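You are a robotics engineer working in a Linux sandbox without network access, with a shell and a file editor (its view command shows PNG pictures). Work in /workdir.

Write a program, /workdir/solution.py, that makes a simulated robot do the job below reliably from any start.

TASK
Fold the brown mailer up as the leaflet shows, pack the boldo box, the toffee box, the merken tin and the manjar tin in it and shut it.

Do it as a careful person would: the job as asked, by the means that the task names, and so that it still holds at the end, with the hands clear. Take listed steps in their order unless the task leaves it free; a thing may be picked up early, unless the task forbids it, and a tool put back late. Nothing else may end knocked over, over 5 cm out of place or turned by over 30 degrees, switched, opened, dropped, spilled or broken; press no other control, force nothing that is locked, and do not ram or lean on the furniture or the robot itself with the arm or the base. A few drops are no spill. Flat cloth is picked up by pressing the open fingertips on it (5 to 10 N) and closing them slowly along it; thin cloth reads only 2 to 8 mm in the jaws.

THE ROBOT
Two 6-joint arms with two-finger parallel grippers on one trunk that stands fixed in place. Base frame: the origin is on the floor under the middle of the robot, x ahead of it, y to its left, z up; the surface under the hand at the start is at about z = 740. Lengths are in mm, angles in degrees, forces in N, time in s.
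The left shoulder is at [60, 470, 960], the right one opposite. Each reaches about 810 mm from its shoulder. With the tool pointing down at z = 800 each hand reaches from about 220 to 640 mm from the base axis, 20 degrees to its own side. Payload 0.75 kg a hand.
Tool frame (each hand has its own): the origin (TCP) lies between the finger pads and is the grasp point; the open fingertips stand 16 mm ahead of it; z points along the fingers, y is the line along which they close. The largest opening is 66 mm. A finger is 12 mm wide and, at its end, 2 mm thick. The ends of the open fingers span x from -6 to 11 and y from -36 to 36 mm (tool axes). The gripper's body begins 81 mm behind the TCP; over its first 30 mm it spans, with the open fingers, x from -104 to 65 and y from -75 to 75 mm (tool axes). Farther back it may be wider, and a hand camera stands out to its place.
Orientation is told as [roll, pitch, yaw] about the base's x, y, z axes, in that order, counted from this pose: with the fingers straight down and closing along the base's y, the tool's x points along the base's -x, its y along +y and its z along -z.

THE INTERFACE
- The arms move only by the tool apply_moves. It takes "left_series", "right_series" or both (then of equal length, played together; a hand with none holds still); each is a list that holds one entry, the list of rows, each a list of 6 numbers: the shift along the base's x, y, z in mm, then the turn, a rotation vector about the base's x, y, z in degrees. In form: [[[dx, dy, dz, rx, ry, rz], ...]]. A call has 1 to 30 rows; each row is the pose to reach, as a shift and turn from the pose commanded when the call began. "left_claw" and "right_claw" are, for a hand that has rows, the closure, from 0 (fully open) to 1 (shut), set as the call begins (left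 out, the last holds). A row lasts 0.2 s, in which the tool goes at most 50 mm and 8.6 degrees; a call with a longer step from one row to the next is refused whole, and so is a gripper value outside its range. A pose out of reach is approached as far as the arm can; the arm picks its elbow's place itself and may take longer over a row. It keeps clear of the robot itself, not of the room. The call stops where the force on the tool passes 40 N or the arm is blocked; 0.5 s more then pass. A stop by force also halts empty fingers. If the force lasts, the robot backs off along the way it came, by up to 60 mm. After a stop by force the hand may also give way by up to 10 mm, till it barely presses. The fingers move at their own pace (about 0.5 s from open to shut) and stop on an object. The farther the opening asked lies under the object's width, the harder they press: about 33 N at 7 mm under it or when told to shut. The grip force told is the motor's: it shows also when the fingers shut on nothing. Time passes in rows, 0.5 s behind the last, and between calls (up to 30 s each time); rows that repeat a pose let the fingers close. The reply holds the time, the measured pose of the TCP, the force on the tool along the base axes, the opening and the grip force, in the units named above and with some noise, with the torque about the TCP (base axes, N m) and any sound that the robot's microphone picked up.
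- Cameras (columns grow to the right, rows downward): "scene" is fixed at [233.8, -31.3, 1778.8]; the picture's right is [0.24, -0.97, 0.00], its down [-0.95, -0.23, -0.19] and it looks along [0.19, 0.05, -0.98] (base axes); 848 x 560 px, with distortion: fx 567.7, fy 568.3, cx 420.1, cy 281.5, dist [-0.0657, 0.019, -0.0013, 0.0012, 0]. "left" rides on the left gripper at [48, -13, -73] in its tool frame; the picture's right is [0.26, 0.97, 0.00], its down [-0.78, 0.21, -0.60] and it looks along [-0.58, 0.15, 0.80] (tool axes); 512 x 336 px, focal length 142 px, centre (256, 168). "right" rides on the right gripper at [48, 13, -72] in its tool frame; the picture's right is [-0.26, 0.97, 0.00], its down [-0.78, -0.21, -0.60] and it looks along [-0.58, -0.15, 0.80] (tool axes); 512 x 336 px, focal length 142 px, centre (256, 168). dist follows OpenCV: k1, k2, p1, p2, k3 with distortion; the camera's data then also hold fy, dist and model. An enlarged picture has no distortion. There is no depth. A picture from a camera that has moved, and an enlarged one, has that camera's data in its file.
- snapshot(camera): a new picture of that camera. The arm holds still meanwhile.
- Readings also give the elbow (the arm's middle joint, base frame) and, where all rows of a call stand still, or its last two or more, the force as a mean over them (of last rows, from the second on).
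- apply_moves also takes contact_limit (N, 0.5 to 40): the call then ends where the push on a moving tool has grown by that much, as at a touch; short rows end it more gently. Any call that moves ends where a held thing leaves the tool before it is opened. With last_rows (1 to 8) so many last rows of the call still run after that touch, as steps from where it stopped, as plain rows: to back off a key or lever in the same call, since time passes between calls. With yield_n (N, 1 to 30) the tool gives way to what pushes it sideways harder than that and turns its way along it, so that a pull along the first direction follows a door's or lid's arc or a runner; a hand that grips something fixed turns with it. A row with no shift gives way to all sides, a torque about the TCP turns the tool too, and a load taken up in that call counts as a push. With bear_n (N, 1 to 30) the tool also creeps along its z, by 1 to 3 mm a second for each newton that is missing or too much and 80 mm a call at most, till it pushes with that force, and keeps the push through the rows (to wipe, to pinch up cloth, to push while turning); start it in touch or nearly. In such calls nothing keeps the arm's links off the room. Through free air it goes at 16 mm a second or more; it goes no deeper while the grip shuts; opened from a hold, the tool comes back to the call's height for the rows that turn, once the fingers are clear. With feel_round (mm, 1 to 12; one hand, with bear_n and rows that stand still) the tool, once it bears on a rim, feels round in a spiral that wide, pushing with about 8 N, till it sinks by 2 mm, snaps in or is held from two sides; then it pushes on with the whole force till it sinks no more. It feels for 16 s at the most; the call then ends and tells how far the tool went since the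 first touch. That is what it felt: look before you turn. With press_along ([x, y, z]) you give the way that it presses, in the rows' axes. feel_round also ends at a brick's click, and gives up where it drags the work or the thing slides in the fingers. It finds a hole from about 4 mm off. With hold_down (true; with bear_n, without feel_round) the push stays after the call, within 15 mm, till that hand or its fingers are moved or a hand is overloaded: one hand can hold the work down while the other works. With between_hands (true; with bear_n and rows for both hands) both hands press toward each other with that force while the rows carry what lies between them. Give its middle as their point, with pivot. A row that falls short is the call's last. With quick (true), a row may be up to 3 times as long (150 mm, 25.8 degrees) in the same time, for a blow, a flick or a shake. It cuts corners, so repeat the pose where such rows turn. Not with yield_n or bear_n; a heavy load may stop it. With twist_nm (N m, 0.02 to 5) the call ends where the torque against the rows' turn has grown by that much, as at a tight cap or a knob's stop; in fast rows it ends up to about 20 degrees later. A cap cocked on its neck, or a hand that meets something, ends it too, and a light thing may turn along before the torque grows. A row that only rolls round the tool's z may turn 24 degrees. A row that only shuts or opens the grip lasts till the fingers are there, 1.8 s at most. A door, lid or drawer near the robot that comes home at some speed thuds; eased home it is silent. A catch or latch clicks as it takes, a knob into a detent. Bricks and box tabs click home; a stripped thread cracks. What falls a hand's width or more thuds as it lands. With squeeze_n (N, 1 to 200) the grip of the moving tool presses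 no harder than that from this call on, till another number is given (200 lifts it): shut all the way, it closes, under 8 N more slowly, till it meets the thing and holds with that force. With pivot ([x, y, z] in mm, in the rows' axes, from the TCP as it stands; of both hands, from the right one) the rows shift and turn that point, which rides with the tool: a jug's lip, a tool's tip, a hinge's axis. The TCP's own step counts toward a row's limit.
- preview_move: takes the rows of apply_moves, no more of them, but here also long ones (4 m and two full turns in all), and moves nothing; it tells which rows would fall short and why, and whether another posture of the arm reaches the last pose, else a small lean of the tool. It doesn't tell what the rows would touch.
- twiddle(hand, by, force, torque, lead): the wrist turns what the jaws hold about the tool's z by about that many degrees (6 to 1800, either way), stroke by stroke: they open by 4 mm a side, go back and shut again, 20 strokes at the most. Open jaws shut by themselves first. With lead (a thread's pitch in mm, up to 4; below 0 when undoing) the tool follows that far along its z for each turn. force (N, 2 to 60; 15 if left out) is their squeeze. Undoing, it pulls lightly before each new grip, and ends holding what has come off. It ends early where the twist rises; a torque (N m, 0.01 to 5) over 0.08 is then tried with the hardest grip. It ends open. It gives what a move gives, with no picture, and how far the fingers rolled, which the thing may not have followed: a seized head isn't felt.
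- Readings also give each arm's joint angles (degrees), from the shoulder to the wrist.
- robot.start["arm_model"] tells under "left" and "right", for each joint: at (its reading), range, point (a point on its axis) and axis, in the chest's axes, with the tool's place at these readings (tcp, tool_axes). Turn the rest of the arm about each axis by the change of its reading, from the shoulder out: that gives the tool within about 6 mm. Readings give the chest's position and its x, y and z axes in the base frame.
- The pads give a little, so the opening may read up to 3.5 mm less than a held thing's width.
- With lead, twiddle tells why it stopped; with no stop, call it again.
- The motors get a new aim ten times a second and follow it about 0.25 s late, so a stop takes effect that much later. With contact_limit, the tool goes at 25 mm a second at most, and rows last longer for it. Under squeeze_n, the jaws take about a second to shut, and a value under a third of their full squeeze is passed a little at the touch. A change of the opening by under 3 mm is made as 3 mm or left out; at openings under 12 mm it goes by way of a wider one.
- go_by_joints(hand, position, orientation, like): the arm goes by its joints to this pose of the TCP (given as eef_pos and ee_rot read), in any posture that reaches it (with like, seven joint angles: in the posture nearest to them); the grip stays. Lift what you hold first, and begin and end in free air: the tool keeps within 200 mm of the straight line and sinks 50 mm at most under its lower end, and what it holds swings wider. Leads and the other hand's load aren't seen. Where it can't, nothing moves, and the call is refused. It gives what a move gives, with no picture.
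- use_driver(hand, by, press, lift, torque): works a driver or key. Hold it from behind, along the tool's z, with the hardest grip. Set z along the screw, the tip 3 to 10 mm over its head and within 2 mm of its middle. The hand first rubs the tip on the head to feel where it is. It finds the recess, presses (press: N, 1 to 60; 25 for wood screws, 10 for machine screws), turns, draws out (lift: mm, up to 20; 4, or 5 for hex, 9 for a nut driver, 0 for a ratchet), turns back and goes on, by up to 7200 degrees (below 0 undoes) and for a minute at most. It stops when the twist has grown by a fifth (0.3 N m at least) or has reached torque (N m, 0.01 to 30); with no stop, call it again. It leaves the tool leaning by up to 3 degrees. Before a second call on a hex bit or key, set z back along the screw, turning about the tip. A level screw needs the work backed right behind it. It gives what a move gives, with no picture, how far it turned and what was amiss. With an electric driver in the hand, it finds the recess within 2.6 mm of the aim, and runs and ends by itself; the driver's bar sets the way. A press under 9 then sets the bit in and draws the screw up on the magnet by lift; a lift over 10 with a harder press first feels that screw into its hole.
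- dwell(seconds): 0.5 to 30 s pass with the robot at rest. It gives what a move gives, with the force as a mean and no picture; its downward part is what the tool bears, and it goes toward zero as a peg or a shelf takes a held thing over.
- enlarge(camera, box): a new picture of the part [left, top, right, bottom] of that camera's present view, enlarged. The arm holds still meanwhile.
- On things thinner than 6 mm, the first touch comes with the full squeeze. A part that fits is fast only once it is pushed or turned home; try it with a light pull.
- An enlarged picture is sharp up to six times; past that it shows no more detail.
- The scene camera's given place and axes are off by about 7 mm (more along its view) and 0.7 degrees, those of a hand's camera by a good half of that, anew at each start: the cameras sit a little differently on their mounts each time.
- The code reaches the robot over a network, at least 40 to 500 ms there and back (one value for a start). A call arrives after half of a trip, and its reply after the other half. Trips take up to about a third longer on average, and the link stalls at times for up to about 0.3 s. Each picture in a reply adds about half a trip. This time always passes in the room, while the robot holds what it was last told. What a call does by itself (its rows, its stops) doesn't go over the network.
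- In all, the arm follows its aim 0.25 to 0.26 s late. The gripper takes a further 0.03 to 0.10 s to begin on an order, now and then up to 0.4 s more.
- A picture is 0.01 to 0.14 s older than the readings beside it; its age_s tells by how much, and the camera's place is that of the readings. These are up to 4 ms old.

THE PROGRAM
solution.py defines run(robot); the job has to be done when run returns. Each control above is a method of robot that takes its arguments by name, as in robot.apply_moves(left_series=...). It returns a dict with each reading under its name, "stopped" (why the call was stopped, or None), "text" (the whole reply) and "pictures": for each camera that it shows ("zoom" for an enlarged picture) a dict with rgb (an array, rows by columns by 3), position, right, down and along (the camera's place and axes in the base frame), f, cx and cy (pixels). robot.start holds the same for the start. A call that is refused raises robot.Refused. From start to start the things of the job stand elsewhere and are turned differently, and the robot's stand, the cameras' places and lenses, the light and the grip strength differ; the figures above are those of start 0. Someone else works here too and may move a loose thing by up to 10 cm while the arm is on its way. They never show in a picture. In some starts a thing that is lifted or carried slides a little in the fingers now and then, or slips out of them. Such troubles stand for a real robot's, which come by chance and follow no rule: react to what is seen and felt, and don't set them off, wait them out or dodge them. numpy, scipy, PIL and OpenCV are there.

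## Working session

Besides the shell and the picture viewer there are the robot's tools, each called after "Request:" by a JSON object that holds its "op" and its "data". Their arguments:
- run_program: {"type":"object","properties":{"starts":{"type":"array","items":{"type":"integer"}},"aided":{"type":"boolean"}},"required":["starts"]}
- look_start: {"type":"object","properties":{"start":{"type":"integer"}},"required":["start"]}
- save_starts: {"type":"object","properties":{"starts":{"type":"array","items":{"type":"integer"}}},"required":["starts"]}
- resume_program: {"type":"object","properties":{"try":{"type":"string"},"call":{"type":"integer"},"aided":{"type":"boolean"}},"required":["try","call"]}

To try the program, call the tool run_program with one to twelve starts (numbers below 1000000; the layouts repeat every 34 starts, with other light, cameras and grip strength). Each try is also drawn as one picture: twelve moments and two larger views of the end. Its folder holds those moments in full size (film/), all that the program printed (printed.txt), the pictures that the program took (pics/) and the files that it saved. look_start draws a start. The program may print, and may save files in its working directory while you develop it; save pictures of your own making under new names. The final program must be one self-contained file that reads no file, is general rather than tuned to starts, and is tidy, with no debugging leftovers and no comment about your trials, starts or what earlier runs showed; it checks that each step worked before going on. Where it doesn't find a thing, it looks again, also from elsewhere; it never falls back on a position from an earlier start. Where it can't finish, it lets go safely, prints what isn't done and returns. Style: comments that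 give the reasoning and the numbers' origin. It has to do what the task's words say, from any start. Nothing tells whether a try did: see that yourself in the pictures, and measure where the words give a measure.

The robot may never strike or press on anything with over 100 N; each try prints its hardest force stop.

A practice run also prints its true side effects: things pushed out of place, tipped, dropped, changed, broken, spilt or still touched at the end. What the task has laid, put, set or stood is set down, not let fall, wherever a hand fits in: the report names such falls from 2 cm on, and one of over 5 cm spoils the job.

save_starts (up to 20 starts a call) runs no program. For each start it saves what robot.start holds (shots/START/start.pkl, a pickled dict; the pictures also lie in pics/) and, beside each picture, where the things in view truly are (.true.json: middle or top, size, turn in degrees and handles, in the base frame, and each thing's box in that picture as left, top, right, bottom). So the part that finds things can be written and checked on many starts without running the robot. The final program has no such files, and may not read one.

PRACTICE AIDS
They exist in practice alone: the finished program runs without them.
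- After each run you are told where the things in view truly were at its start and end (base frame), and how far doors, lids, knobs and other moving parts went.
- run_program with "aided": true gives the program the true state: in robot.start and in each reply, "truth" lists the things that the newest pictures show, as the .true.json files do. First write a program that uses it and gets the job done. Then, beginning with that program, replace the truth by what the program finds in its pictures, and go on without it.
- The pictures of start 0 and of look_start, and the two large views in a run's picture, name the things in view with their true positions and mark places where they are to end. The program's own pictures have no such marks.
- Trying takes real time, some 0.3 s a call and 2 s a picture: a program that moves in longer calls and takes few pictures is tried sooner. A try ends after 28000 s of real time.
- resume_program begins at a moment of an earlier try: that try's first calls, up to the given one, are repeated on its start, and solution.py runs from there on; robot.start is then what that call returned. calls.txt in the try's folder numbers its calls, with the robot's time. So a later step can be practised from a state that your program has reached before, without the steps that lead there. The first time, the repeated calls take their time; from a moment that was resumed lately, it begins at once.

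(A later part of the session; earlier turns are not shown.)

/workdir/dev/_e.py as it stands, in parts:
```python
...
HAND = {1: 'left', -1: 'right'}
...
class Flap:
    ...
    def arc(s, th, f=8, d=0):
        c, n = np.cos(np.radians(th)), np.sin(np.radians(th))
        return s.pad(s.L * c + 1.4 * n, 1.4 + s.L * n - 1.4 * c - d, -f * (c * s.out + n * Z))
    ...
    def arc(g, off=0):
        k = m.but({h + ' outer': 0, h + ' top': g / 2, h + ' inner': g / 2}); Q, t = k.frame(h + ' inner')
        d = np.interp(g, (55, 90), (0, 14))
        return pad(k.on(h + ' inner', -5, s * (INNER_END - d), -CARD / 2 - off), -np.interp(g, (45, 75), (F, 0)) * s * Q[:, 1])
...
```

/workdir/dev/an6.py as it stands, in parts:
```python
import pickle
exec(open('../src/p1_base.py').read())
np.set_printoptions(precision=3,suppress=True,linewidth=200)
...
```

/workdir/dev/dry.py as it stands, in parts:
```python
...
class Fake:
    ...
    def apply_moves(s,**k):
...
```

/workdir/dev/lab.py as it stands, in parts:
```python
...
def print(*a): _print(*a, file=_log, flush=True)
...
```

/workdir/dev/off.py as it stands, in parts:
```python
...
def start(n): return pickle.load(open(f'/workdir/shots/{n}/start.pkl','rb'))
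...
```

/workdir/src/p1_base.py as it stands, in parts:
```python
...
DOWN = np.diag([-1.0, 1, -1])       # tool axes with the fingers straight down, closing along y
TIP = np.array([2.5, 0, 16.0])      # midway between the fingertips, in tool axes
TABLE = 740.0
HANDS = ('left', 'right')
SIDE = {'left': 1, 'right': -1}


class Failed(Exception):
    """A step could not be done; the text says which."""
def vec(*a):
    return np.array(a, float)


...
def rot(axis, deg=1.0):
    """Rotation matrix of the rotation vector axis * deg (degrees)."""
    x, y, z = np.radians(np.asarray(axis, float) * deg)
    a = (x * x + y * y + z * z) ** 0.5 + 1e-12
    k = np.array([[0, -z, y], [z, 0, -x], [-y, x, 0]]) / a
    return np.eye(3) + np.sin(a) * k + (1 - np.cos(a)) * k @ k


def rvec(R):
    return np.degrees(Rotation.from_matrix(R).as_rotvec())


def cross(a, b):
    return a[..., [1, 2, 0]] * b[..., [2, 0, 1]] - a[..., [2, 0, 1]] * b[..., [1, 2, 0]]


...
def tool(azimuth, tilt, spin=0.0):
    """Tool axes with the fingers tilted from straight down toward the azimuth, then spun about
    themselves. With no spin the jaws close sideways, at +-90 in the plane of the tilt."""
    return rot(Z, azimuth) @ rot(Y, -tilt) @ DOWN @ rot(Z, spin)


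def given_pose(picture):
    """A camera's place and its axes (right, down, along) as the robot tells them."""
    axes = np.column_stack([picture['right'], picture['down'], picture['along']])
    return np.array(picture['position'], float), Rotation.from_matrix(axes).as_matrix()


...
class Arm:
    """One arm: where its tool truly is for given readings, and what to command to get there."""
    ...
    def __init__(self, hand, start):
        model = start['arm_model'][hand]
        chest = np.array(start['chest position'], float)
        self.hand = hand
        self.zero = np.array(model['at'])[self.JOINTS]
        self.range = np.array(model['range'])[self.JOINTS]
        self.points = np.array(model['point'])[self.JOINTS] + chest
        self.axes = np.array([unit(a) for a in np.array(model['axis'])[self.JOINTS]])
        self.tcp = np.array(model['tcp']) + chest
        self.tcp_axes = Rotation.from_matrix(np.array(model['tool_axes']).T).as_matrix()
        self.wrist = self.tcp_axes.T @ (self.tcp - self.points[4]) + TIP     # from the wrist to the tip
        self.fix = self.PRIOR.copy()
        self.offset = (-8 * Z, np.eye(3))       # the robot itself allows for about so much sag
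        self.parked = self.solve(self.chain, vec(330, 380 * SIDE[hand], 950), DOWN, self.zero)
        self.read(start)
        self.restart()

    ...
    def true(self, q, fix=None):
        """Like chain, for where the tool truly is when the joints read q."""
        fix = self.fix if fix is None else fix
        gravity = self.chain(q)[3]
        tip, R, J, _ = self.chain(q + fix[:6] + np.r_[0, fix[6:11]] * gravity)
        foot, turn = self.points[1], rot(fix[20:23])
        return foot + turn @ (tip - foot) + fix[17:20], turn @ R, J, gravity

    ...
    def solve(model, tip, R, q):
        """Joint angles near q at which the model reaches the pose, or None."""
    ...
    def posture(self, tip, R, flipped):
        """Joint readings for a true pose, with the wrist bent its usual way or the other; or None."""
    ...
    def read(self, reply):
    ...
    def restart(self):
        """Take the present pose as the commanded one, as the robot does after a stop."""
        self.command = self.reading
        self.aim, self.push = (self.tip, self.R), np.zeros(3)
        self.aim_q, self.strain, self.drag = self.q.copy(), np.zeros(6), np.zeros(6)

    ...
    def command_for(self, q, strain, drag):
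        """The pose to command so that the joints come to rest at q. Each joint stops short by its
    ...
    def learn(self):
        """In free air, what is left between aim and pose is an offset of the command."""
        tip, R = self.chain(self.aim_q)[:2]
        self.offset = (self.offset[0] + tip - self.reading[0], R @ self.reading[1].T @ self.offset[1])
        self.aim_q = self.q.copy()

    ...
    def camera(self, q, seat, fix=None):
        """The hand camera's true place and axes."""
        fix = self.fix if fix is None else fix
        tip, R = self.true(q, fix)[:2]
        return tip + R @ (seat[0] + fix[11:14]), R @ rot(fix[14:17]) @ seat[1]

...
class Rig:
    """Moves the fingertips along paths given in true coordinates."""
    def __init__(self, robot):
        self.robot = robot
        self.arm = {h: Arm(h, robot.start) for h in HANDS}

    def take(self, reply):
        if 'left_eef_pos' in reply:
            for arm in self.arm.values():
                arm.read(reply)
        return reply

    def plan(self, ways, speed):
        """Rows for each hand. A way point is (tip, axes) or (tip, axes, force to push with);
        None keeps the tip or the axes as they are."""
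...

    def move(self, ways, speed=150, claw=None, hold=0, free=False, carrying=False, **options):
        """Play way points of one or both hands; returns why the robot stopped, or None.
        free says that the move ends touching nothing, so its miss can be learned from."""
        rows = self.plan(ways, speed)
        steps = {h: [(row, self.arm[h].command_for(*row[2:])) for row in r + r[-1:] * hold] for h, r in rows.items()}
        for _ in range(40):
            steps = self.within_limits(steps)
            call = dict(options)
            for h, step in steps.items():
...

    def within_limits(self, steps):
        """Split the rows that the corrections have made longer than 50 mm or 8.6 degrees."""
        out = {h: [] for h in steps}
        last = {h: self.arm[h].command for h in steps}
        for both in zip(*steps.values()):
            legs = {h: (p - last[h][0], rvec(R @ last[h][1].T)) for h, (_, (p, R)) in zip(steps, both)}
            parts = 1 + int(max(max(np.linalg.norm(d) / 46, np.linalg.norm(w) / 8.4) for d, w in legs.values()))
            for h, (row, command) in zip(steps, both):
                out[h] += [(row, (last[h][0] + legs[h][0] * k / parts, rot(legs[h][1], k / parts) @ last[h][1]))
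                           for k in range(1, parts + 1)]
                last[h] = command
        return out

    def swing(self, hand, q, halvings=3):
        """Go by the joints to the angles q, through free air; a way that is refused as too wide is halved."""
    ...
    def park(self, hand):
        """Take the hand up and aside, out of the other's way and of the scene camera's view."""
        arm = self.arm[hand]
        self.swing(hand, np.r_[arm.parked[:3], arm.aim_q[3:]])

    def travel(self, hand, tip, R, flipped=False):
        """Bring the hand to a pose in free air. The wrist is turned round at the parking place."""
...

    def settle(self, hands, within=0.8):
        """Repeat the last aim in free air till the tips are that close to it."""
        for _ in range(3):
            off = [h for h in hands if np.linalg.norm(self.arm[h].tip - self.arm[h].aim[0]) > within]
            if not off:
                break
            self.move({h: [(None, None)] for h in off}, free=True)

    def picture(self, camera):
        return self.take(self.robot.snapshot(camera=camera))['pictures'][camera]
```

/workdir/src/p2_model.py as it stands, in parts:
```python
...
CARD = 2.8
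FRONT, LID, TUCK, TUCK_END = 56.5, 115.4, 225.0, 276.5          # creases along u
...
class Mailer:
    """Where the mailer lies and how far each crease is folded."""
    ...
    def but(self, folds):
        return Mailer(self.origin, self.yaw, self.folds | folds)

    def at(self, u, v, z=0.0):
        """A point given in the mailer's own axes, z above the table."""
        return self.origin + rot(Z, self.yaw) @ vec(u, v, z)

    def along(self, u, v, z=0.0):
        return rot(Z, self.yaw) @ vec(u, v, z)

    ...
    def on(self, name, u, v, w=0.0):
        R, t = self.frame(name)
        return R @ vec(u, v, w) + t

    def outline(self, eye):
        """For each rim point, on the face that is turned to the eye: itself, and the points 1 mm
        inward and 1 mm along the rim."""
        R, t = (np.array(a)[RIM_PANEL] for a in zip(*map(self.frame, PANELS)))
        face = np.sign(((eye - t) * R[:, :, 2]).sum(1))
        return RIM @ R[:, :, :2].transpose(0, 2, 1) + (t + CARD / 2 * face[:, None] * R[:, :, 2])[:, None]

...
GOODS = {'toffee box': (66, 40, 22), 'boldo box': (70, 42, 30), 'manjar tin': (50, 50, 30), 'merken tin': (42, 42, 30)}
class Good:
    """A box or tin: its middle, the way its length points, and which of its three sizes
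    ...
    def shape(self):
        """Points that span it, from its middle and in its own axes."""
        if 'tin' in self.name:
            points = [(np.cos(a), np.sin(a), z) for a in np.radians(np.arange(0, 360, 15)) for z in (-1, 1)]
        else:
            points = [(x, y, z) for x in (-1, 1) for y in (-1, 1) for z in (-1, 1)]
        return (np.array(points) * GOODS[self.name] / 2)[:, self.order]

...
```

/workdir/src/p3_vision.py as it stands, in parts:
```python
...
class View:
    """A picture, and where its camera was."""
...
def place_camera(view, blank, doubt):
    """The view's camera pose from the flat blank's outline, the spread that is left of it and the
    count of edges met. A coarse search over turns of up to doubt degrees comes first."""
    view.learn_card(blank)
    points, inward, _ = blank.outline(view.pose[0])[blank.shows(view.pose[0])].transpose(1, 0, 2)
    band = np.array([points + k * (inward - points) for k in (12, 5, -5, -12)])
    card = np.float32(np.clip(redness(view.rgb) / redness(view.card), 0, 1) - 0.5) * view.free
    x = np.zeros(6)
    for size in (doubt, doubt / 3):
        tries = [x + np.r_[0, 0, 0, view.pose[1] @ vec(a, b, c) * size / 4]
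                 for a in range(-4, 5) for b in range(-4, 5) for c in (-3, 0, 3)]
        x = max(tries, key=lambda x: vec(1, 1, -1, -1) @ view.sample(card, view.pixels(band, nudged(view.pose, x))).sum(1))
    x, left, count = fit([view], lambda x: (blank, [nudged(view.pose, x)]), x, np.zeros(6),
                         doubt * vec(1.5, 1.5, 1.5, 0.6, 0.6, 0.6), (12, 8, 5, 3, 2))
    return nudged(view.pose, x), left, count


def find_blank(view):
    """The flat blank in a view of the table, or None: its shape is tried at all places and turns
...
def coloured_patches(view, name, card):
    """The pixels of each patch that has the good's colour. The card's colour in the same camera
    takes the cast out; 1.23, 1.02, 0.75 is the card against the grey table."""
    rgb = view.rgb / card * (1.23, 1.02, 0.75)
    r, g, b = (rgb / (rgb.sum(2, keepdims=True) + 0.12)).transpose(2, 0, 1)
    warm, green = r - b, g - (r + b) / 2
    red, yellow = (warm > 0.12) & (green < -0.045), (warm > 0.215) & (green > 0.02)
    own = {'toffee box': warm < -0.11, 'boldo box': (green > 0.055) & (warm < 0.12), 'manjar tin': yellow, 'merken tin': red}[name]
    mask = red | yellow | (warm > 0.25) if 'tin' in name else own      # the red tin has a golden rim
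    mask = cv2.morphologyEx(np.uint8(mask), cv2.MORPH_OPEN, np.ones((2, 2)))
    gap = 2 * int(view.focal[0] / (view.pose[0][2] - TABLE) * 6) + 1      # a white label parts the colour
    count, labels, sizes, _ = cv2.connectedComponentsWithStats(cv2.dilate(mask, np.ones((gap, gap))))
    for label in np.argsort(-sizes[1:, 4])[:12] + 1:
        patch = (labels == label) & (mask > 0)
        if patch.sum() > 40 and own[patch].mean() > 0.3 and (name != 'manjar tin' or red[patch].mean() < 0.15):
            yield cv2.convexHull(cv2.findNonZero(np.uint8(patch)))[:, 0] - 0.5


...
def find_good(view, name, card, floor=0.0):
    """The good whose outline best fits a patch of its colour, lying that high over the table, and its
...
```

```bash
cd /workdir; cp -r src src_old; python3 - <<'E'
s=open('src/p1_base.py').read()
s=s.replace("self.parked = self.solve(self.chain, vec(330, 380 * SIDE[hand], 950), DOWN, self.zero)","self.parked = self.solve(self.chain, vec(350, 320 * SIDE[hand], 910), DOWN, self.zero)")
a=s.index('    def move(self'); b=s.index('    def within_limits')
s=s[:a]+'''    def move(self, ways, speed=100, jaws=None, hold=0, free=False, carrying=False, **options):
        """Play way points of one or both hands, and then hold rows more. jaws is the opening in mm for
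        the first hand, or a dict; free says that the move ends touching nothing, so that its miss can
        be learned from."""
        rows = self.plan(ways, speed)
        steps = {h: [(row, self.arm[h].command_for(*row[2:])) for row in r + r[-1:] * hold] for h, r in rows.items()}
        jaws = {} if jaws is None else jaws if isinstance(jaws, dict) else {next(iter(ways)): jaws}
        options |= {h + '_claw': float(np.clip(1 - width / OPEN, 0, 1)) for h, width in jaws.items()}
        for _ in range(40):
            steps = self.within_limits(steps)
            for h, step in steps.items():
                tip, R = self.arm[h].command
                options[h + '_series'] = [[np.r_[p - Q @ TIP - tip + R @ TIP, rvec(Q @ R.T)].tolist() for _, (p, Q) in step[:30]]]
            reply = self.take(self.robot.apply_moves(**options))
            stop = reply['stopped']
            if stop and (carrying or 'left the tool' not in stop):
                for arm in self.arm.values():
                    arm.restart()
                raise Failed(f'the move was stopped: {stop}')
            # Card that gives way between the fingers is told as a lost load; the move then goes on.
            row = re.search(r'in row (\\d+)', reply['text']) if stop else None
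            done = max(1, int(row[1]) - 1) if row else 30
            for h, step in steps.items():
                arm = self.arm[h]
                (arm.aim, arm.push, arm.aim_q, arm.strain, arm.drag), arm.command = step[:done][-1]
                if f'{h} hand out of reach' in reply['text']:
                    arm.command, free = arm.reading, False
            steps = {h: step[done:] for h, step in steps.items()}
            rest = len(next(iter(steps.values())))
            if stop:        # a stop takes the push off both hands
                for h, arm in self.arm.items():
                    same = ((arm.aim, arm.push, arm.aim_q, arm.strain, arm.drag), arm.command)
                    steps[h], arm.command = steps.get(h) or [same] * max(rest, 1), arm.reading
            elif not rest:
                break
        for h in ways if free else ():
            self.arm[h].learn()

'''+s[b:]
s=s.replace("TABLE = 740.0\n","TABLE = 740.0\nOPEN = 66.0\n")
s=s.replace('''        self.arm = {h: Arm(h, robot.start) for h in HANDS}
''','''        self.arm = {h: Arm(h, robot.start) for h in HANDS}
        self.clicks = 0
''').replace('''                arm.read(reply)
        return reply
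''','''                arm.read(reply)
        self.clicks += sum(line.count('click') for line in reply['text'].split('\\n') if line.startswith('heard'))
        return reply
''')
a=s.index('    def settle(')
s=s[:a]+'''    def settle(self, hand, within=0.8):
        """Repeat the last aim in free air till the tip is that close to it."""
        for _ in range(3):
            if np.linalg.norm(self.arm[hand].tip - self.arm[hand].aim[0]) > within:
                self.move({hand: [(None, None)]}, free=True)

    def approach(self, hand, way, jaws, flipped=False):
        """Come to the end of a way through free air, by the joints to its beginning."""
        self.travel(hand, *way[0][:2], flipped)
        self.move({hand: way}, 150, jaws, free=True, squeeze_n=200)

    def wait(self, seconds):
        self.take(self.robot.dwell(seconds=seconds))
'''
s=s.replace("SIDE = {'left': 1, 'right': -1}\n","SIDE = {'left': 1, 'right': -1}\nHAND = {1: 'left', -1: 'right'}\n")
open('src/p1_base.py','w').write(s)
E
cat > src/p4_eyes.py <<'E'


class Eyes:
    """The three cameras, and what is learned about them on the flat blank."""

    def __init__(self, rig):
        self.rig = rig
        pictures = rig.robot.start['pictures']
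        self.lens = {camera: dict(picture, rgb=np.zeros_like(picture['rgb'])) for camera, picture in pictures.items()}
        self.seat = {hand: rig.arm[hand].seat(pictures[hand]) for hand in HANDS}
        self.scene = given_pose(pictures['scene'])
        self.card = {}

    def pose(self, camera):
        if camera == 'scene':
            return self.scene
        return self.rig.arm[camera].camera(self.rig.arm[camera].q, self.seat[camera])

    def view(self, camera, points=None):
        """A new picture, enlarged on the points if there are any."""
        if points is not None:
            whole = View(self.lens[camera], self.pose(camera))
            pixels, size = whole.pixels(points), vec(*whole.rgb.shape[1::-1])
            box = np.r_[(pixels.min(0) - 12).clip(0, size), (pixels.max(0) + 12).clip(0, size)].astype(int)
            if min(box[2:] - box[:2]) > 30:
                return View(self.rig.take(self.rig.robot.enlarge(camera=camera, box=box.tolist()))['pictures']['zoom'], self.pose(camera))
        return View(self.rig.take(self.rig.robot.snapshot(camera=camera))['pictures'][camera], self.pose(camera))

    def calibrate(self, hand, blank, poses):
        """Show the blank to the hand's camera from those of the poses that are in reach, and fit the
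        arm's corrections. The pictures are read twice, the second time with the first fit's help."""
        arm, seat, shots = self.rig.arm[hand], self.seat[hand], []
        for tip, R, flipped in poses:
            if arm.posture(tip, R, flipped) is not None:
                self.rig.travel(hand, tip, R, flipped)
                shots.append((self.view(hand), arm.q))
        self.rig.park(hand)
        for doubt in (2 if hand in self.card else 8, 2):
            sights = []
            for view, q in shots:
                view.pose = arm.camera(q, seat)
                pose, count = place_camera(view, blank, doubt)
                sights += [(q, seat, pose)] * (count > 90)
            if len(sights) < max(2, len(shots) / 2):
                raise Failed(f'the {hand} camera does not see the blank where it should lie')
            arm.calibrate(sights)
        self.card[hand] = np.median([view.card for view, _ in shots], 0)

    def place_scene(self, blank):
        """Correct the scene camera's pose on the blank."""
        view = self.view('scene', blank.outline(self.scene[0])[:, 0])
        pose, count = place_camera(view, blank, 2)
        if count > 90:
            self.scene = pose

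    def measure(self, guess, loose):
        """The mailer as the three cameras see it now; the creases in loose may be far from the guess."""
        views = [self.view(camera, guess.outline(self.scene[0])[:, 0]) for camera in (*HANDS, 'scene')]
        return read_mailer(views, guess, loose)

    def good(self, camera, name, floor=0.0):
        found, miss = find_good(self.view(camera), name, self.card[camera], floor)
        return found if miss < 3.5 else None
E
sed -i 's/    return nudged(view.pose, x), left, count/    return nudged(view.pose, x), count/; s/    x, left, count = fit(\[view\], lambda x: (blank/    x, _, count = fit([view], lambda x: (blank/; s/, the spread that is left of it and the$/ and the/' src/p3_vision.py
cat > src/p5_job.py <<'E'


# ---------------------------------------------------------------- the job

# Where the floor's middle has to lie (x, y, turn) for the arms to reach the work without meeting the
# robot's base: for the back wall, for the front wall, and for all that follows.
FOR_BACK, FOR_FRONT, FOR_REST = (303, 30, -2), (385, 15, -9), (388, 0, 0)
# The goods wait at x = 475, this far to the side: the hands come low only nearer to the robot or the middle.
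WAITING = (330, 410)
# The goods' places (u, v) in the box, and how far the hand leans toward the robot to clear the lid there.
PACKING = {'toffee box': (-10, 3, 8), 'boldo box': (3, 49, 12), 'manjar tin': (24, -45, 25), 'merken tin': (-26, -47, 0)}
WALL = {1: 'back', -1: 'front'}
SET_TIME = 29       # a crease keeps 0.6 of its widest fold when held this long, and 0.5 if let go at once


def finger(point, R, width, toward):
    """The tip that puts the end of one finger, the one on the side toward, at the point."""
    return point - R[:, 1] * np.sign(R[:, 1] @ toward) * width / 2


def corner(R, direction):
    """How far the shut fingertips' corner (14 by 4 mm) stands out from their middle in that direction."""
    return 7 * abs(direction @ R[:, 0]) + 2 * abs(direction @ R[:, 1])


def side_tool(m, s, tilt, lead):
    """Jaws that close across the side wall, camera to the back; the hand leans out by tilt and to the front by lead."""
    return rot(m.along(1, 0), -s * tilt) @ rot(m.along(0, 1), -lead) @ tool(m.yaw, 0, 180)


def ramp(x, points, values):
    return float(np.interp(x, points, values))


class Job:
    """In the methods, s is the side (1 left, -1 right) and e the end (1 back, -1 front)."""

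    def __init__(self, robot):
        self.rig = Rig(robot)
        self.eyes = Eyes(self.rig)
        self.mailer = None
        self.goods, self.packed, self.latched = {}, [], []

    def go(self, hand, way, speed=100, jaws=None, **options):
        self.rig.move({hand: way}, speed, jaws, **options)

    # ------------------------------------------------------------ looking

    def look(self, folds=None):
        """Measure the mailer with both hands parked and pointing at it; folds are the changes expected."""
        m = self.mailer.but(folds or {})
        for hand, s in SIDE.items():
            arm = self.rig.arm[hand]
            wrist = arm.true(arm.parked)[0] - DOWN @ arm.wrist
            x, y, z = m.at(15, 0, 50) - wrist
            R = tool(np.degrees(np.arctan2(y, x)), np.degrees(np.arctan2(np.hypot(x, y), -z)), -90 * s)
            self.rig.park(hand)
            self.rig.swing(hand, arm.posture(wrist + R @ arm.wrist, R, False))
        self.mailer = self.eyes.measure(m, list(folds or {}))

    def locate_blank(self):
        """Find the blank with the scene camera, with the arms out to the sides or else raised."""
        for x, y, z in ((250, 560, 1000), (400, 640, 900), (300, 330, 1150)):
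            for hand, s in SIDE.items():
                self.rig.swing(hand, self.rig.arm[hand].posture(vec(x, s * y, z), DOWN, False))
            view = self.eyes.view('scene')
            self.mailer = find_blank(view)
            if self.mailer:
                self.eyes.card['scene'] = view.card
                return view
        raise Failed('the flat mailer is not to be seen')

    def calibrate(self, thorough):
        """Calibrate the arms on the blank, in postures like those of the work."""
        # Heading, tilt and spin of the left hand, its wrist's way, the point (u, v) it aims at, and from how far.
        rough = [(-90, 0, -90, 0, 110, 110, 190), (-60, 25, -90, 0, 60, 60, 180), (-100, 35, 0, 0, 90, 100, 170),
                 (-20, 15, 0, 0, 150, 130, 150), (-90, 15, 90, 0, 100, 140, 140)]
        fine = [(-88, 45, -90, 0, 50, -20, 280), (-90, 15, 180, 0, 40, 130, 140), (-90, 0, 90, 0, 70, 100, 130),
                (-115, 48, 90, 0, 130, 90, 150), (-70, 50, 90, 0, 60, 70, 150), (-105, 60, 0, 0, 170, 30, 220),
                (-90, 22, 0, 0, 110, 20, 200), (-90, 5, -90, 0, 170, 190, 150),
                (-90, 10, 90, 1, 70, 170, 120), (-95, 50, 90, 1, 70, 90, 160), (-120, 35, 180, 1, 60, 110, 150)]
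        m = self.mailer
        for hand, s in SIDE.items():
            poses = []
            for heading, tilt, spin, flipped, u, v, far in fine if thorough else rough:
                R = tool(s * heading, tilt, s * spin)
                poses.append((m.at(u, s * v) - far * R[:, 2], R, bool(flipped)))
            self.eyes.calibrate(hand, m, poses)
        # The arms know better than the scene camera where the robot's base is.
        shift = np.mean([arm.fix[17:19] for arm in self.rig.arm.values()], 0)
        for arm in self.rig.arm.values():
            arm.shift_foot(-shift)
        self.mailer = Mailer(m.origin - (*shift, 0), m.yaw)
        self.eyes.scene = (self.eyes.scene[0] - (*shift, 0), self.eyes.scene[1])
        self.eyes.place_scene(self.mailer)

    def until(self, what, done, step, tries=3):
        """Do a step till the cameras show it done. A step returns the folds that it expects."""
        for _ in range(tries):
            if done():
                return
            try:
                folds = step()
            except Failed as trouble:
                print(f'{what}: {trouble}; looking again')
                self.let_go()
                folds = self.mailer.folds
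            self.look(folds)
        if not done():
            raise Failed(f'{what} did not work in {tries} tries')

    def let_go(self):
        """Take the push off both hands, open them a little and draw them back."""
        for hand, arm in self.rig.arm.items():
            if np.abs(arm.aim_q - arm.parked)[:3].max() > 8:
                self.go(hand, [(arm.tip, arm.R)], jaws=arm.width + 16, hold=3)
                self.go(hand, [(arm.tip - 40 * arm.R[:, 2] + 50 * Z, None)], 80)
                self.rig.park(hand)

    # ------------------------------------------------------------ the goods

    def search(self, name):
        """Look for a good with the scene camera, then with the hands' cameras from above."""
        found = self.eyes.good('scene', name)
        first = 1 if 'box' in name else -1
        for s, x, y in [(s, x, y) for s in (first, -first) for x, y in ((450, 300), (560, 330), (330, 300), (450, 130), (420, 450))]:
            if found:
                break
            R = tool(0, ramp(x, (400, 560), (0, 25)))
            self.rig.approach(HAND[s], [(vec(x, s * y, TABLE) - 250 * R[:, 2], R)], OPEN)
            found = self.eyes.good(HAND[s], name)
            self.rig.park(HAND[s])
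        if not found:
            raise Failed(f'the {name} is not to be seen')
        self.goods[name] = found

    def grasp(self, good, hand, leads, yaw):
        """A pose in reach that takes the good by its width, 14 mm under its top, and the hand's heading.
        Of those that lean least, the one is taken that needs the least turn to the heading yaw."""
        arm = self.rig.arm[hand]
        tip = good.centre + (good.height / 2 - 14) * Z
        headings = yaw + np.arange(-180, 180, 20) if good.round else good.yaw + vec(0, 180)
        for roll, lead in [(roll, lead) for roll in (0, 10, -10, 18, -18) for lead in leads]:
            for heading in sorted(headings, key=lambda a: abs((a - yaw + 180) % 360 - 180)):
                R = side_tool(Mailer(tip, heading), 1, roll, lead)
                if all(arm.posture(tip + back, R, False) is not None for back in (12 * R[:, 2], 90 * Z)):
                    return tip, R, heading
        raise Failed(f'the {good.name} lies out of reach')

    def pick(self, name, leads, yaw):
        """Take a good, after a last look from above it. Returns the hand and its heading."""
        for _ in range(6):
            good = self.goods[name]
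            hand = HAND[1 if good.centre[1] > 0 else -1]
            arm = self.rig.arm[hand]
            tip, R, _ = self.grasp(good, hand, leads, yaw)
            self.rig.approach(hand, [(tip + 90 * Z, R), (tip + 70 * Z, R)], OPEN)
            seen = self.eyes.good(hand, name)
            if not seen:
                self.rig.park(hand)
                self.search(name)
                continue
            self.goods[name] = seen
            tip, Q, heading = self.grasp(seen, hand, leads, yaw)
            if np.linalg.norm(seen.centre - good.centre) > 25 or np.linalg.norm(rvec(Q @ R.T)) > 30:
                continue
            self.go(hand, [(tip + 32 * Z, Q)], 120, free=True)
            self.go(hand, [(tip, Q)], 80)
            if np.linalg.norm(arm.tip - tip) < 7:
                self.go(hand, [(tip, Q)], jaws=0, hold=5)
                if abs(arm.width - seen.width + 1.5) < 4:
                    return hand, heading
            self.go(hand, [(arm.tip, None)], jaws=OPEN, hold=3)
            self.go(hand, [(tip + 70 * Z, None)])
        raise Failed(f'the {name} could not be taken')

    def carry(self, hand, name, way, speed=150, **options):
        """Move a held good; False, with the hand open and raised, if it has slipped out."""
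        arm = self.rig.arm[hand]
        try:
            self.go(hand, way, speed, carrying=True, **options)
            if arm.width > self.goods[name].width - 8:
                return True
        except Failed as trouble:
            print(f'{name}: {trouble}')
        self.go(hand, [(arm.tip, arm.R)], jaws=OPEN, hold=3)
        self.go(hand, [(arm.tip + 60 * Z, None)])
        return False

    def set_down(self, hand, name, tip, R):
        """Lower the good till it stands, open just enough to free it, and rise."""
        arm = self.rig.arm[hand]
        if not self.carry(hand, name, [(tip, R), (tip, R, -3 * Z)], 60):
            return False
        self.go(hand, [(arm.tip, None)], jaws=self.goods[name].width + 5, hold=4)
        self.go(hand, [(tip + 75 * Z, R)], 120)
        return True

    def put_aside(self, name, spot):
        """Set a good on its waiting place, lengthwise; it is carried just over the others' tops."""
        for _ in range(4):
            hand, heading = self.pick(name, (0, 12, -12, 24, -24, 34, -34), 0)
            good, (tip, R) = self.goods[name], self.rig.arm[hand].aim
            turn = (heading + 90) % 180 - 90
            goal, Q = vec(*spot, tip[2]), rot(Z, -turn) @ R
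            if self.carry(hand, name, [(tip + 38 * Z, R), (goal + 38 * Z, Q)]) and self.set_down(hand, name, goal, Q):
                self.goods[name] = Good(name, (*spot, good.centre[2]), 0, good.order)
                return
            self.rig.park(hand)
            self.search(name)
        raise Failed(f'the {name} could not be put aside')

    def make_room(self):
        """Bring the two goods of each side to their waiting places, the one that lies nearer to them first."""
        for name in GOODS:
            if name not in self.goods:
                self.search(name)
        for s, names in ((1, list(GOODS)[:2]), (-1, list(GOODS)[2:])):
            spots = [vec(475, s * y) for y in WAITING]
            first, second = sorted(names, key=lambda n: np.linalg.norm(self.goods[n].centre[:2] - sum(spots) / 2))
            spots.sort(key=lambda spot: -np.linalg.norm(self.goods[second].centre[:2] - spot))
            for name, spot in zip((first, second), spots):
                self.put_aside(name, spot)
            self.rig.park(HAND[s])

    def pack(self, name):
        u, v, lead = PACKING[name]
        m = self.mailer
        hand, heading = self.pick(name, (lead,), m.yaw)
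        s, (tip, R) = SIDE[hand], self.rig.arm[hand].aim
        goal, Q = m.at(u, v, CARD + tip[2] - TABLE), side_tool(m, s, 0, lead)
        beside, over = m.at(-15, s * 175, goal[2] - TABLE + 36), 68 * Z
        way = [(tip + 38 * Z, R), (beside, Q), (beside + 32 * Z, Q), (goal + over, Q), (goal + 36 * Z, Q)]
        if self.carry(hand, name, way, free=True):
            self.rig.settle(hand)
            if self.set_down(hand, name, goal, Q):
                self.packed.append(name)
        self.go(hand, [(beside + 60 * Z, Q)], 150)
        return {}

    # ------------------------------------------------------------ holding and moving the mailer

    def pin(self, s, u, v, force):
        """Press the floor onto the table with the shut fingertips."""
        m, hand = self.mailer, HAND[s]
        R = tool(m.yaw - 90 * s, 20, 180)
        self.rig.approach(hand, [(m.at(u, s * (v + 30), 110), R), (m.at(u, s * v, 15), R)], 0)
        self.go(hand, [(m.at(u, s * v, CARD + corner(R, Z)), R), (None, None, -force * Z)], 60)

    def unpin(self, s):
        tip, R = self.rig.arm[HAND[s]].aim
        self.go(HAND[s], [(tip, R), (tip - 120 * R[:, 2], R)], 120)

    def hold_wall(self, s):
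        """Take a finished side wall and press the box onto the table by it."""
        m, hand = self.mailer, HAND[s]
        tip, R = m.at(-20, s * 100, 35), side_tool(m, s, 0, 0)
        self.rig.approach(hand, [(tip + 90 * Z, R), (tip + 40 * Z, R)], 30)
        self.go(hand, [(tip, R)], 80, free=True)
        self.go(hand, [(tip, R)], jaws=0, hold=4)
        self.go(hand, [(tip, R, -8 * Z)])

    def release(self, hand, jaws, way):
        """Take the push off, open, and leave along shifts from where the hand is."""
        arm = self.rig.arm[hand]
        self.go(hand, [(None, None)])
        self.go(hand, [(arm.tip, None)], jaws=jaws, hold=3)
        self.go(hand, [(arm.tip + shift, None) for shift in way])

    def drag(self, goal):
        """Slide the flat card under both hands' fingertips. They press where the hands, 150 mm wide,
        stay clear of the robot's base, which ends at x = 170."""
        m, spots = self.mailer, {}
        for hand, s in SIDE.items():
            spots[hand] = next(((u, s * v) for u, v in ((0, 178), (30, 178), (85, 128)) if min(m.at(u, s * v)[0], goal.at(u, s * v)[0]) > 282), (165, s * 80))

        def way(hand, share, z, force=0):
            k = Mailer(m.origin + share * (goal.origin - m.origin), m.yaw + share * (goal.yaw - m.yaw))
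            ahead = goal.at(*spots[hand]) - m.at(*spots[hand])
            pull = 0.35 * ahead / max(15, np.linalg.norm(ahead)) * (share > 0)     # the card's friction on the table
            return k.at(*spots[hand], z), tool(k.yaw - 90 * SIDE[hand], 13, 180), force * (pull - Z)

        for hand, s in SIDE.items():
            tip, R, _ = way(hand, 0, 15)
            self.rig.approach(hand, [(tip + m.along(0, 40 * s, 120), R), (tip + 50 * Z, R), (tip, R)], 0)
        self.rig.move({h: [way(h, 0, CARD + 2), way(h, 0, CARD + 2, 8)] for h in HANDS}, 50)
        self.rig.move({h: [way(h, share, CARD + 2, 8) for share in np.linspace(0.1, 1, 5)] for h in HANDS}, 50)
        for _ in range(3):
            miss = {h: (way(h, 1, 0)[0] - arm.tip) * (1, 1, 0) for h, arm in self.rig.arm.items()}
            if max(np.linalg.norm(d) for d in miss.values()) < 3:
                break
            self.rig.move({h: [(arm.aim[0] + 0.8 * miss[h], None, arm.push)] for h, arm in self.rig.arm.items()}, 30)
        self.rig.move({h: [(arm.tip, None), (arm.tip + goal.along(0, 30 * SIDE[h], 90), None)] for h, arm in self.rig.arm.items()}, 80)

    def shift(self, goal):
        """Slide the box by its front wall."""
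        m, hand = self.mailer, 'right'

        def pose(k, back=0):
            R = rot(k.along(0, 1), m.folds['front'] - 90) @ rot(k.along(1, 0), 8) @ tool(k.yaw, 0, -90)
            return k.on('front', -FRONT - 30, -60) - back * R[:, 2], R

        self.rig.approach(hand, [pose(m, 90), pose(m, 40)], 24)
        self.go(hand, [pose(m)], 80, free=True)
        self.go(hand, [pose(m)], jaws=0, hold=4)
        self.go(hand, [pose(goal)], 40, free=True)
        self.rig.settle(hand)
        self.release(hand, 24, [-90 * pose(goal)[1][:, 2]])

    def bring(self, place, within=10):
        """Bring the mailer to within so many mm of a place; a degree counts as 3 mm."""
        def there():
            return np.abs(vec(*self.mailer.origin[:2], 3 * self.mailer.yaw) - vec(1, 1, 3) * place).max() < within

        def slide():
            goal = Mailer((*place[:2], TABLE), place[2], self.mailer.folds)
            (self.shift if goal.folds['front'] > 60 else self.drag)(goal)
            self.mailer = goal

        self.until('moving the mailer', there, slide)

    # ------------------------------------------------------------ front and back wall

    def lift_edge(self, hand, R, crease, out, length, top, forces):
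        """Raise a flat flap: one finger's pad pushes on its edge toward the crease and follows its arc."""
        def pad(angle, off, push):
            ray = np.cos(np.radians(angle)) * out + np.sin(np.radians(angle)) * Z
            edge = crease + (length + off) * ray + CARD / 2 * (Z + cross(cross(ray, out), ray) / max(1e-6, np.sin(np.radians(angle))) * (angle > 0) - Z * (angle == 0))
            return finger(edge + 7 * abs(R[2, 0]) * Z, R, OPEN, out), R, push - forces(angle) * ray * (off == 0)

        tip = pad(0, 3, 0 * Z)[0]
        self.go(hand, [(tip + 10 * Z, R)], free=True)
        self.go(hand, [(tip, R), (tip, R, -5 * Z)], 40)
        self.go(hand, [pad(0, 0, -6 * Z + 3 * out), pad(0, 0, -6 * Z)], 40)
        self.go(hand, [pad(angle, 0, 0 * Z) for angle in np.linspace(0, top, 14)], 40, hold=3)
        return pad
E
echo
```

```text
(no output)
```

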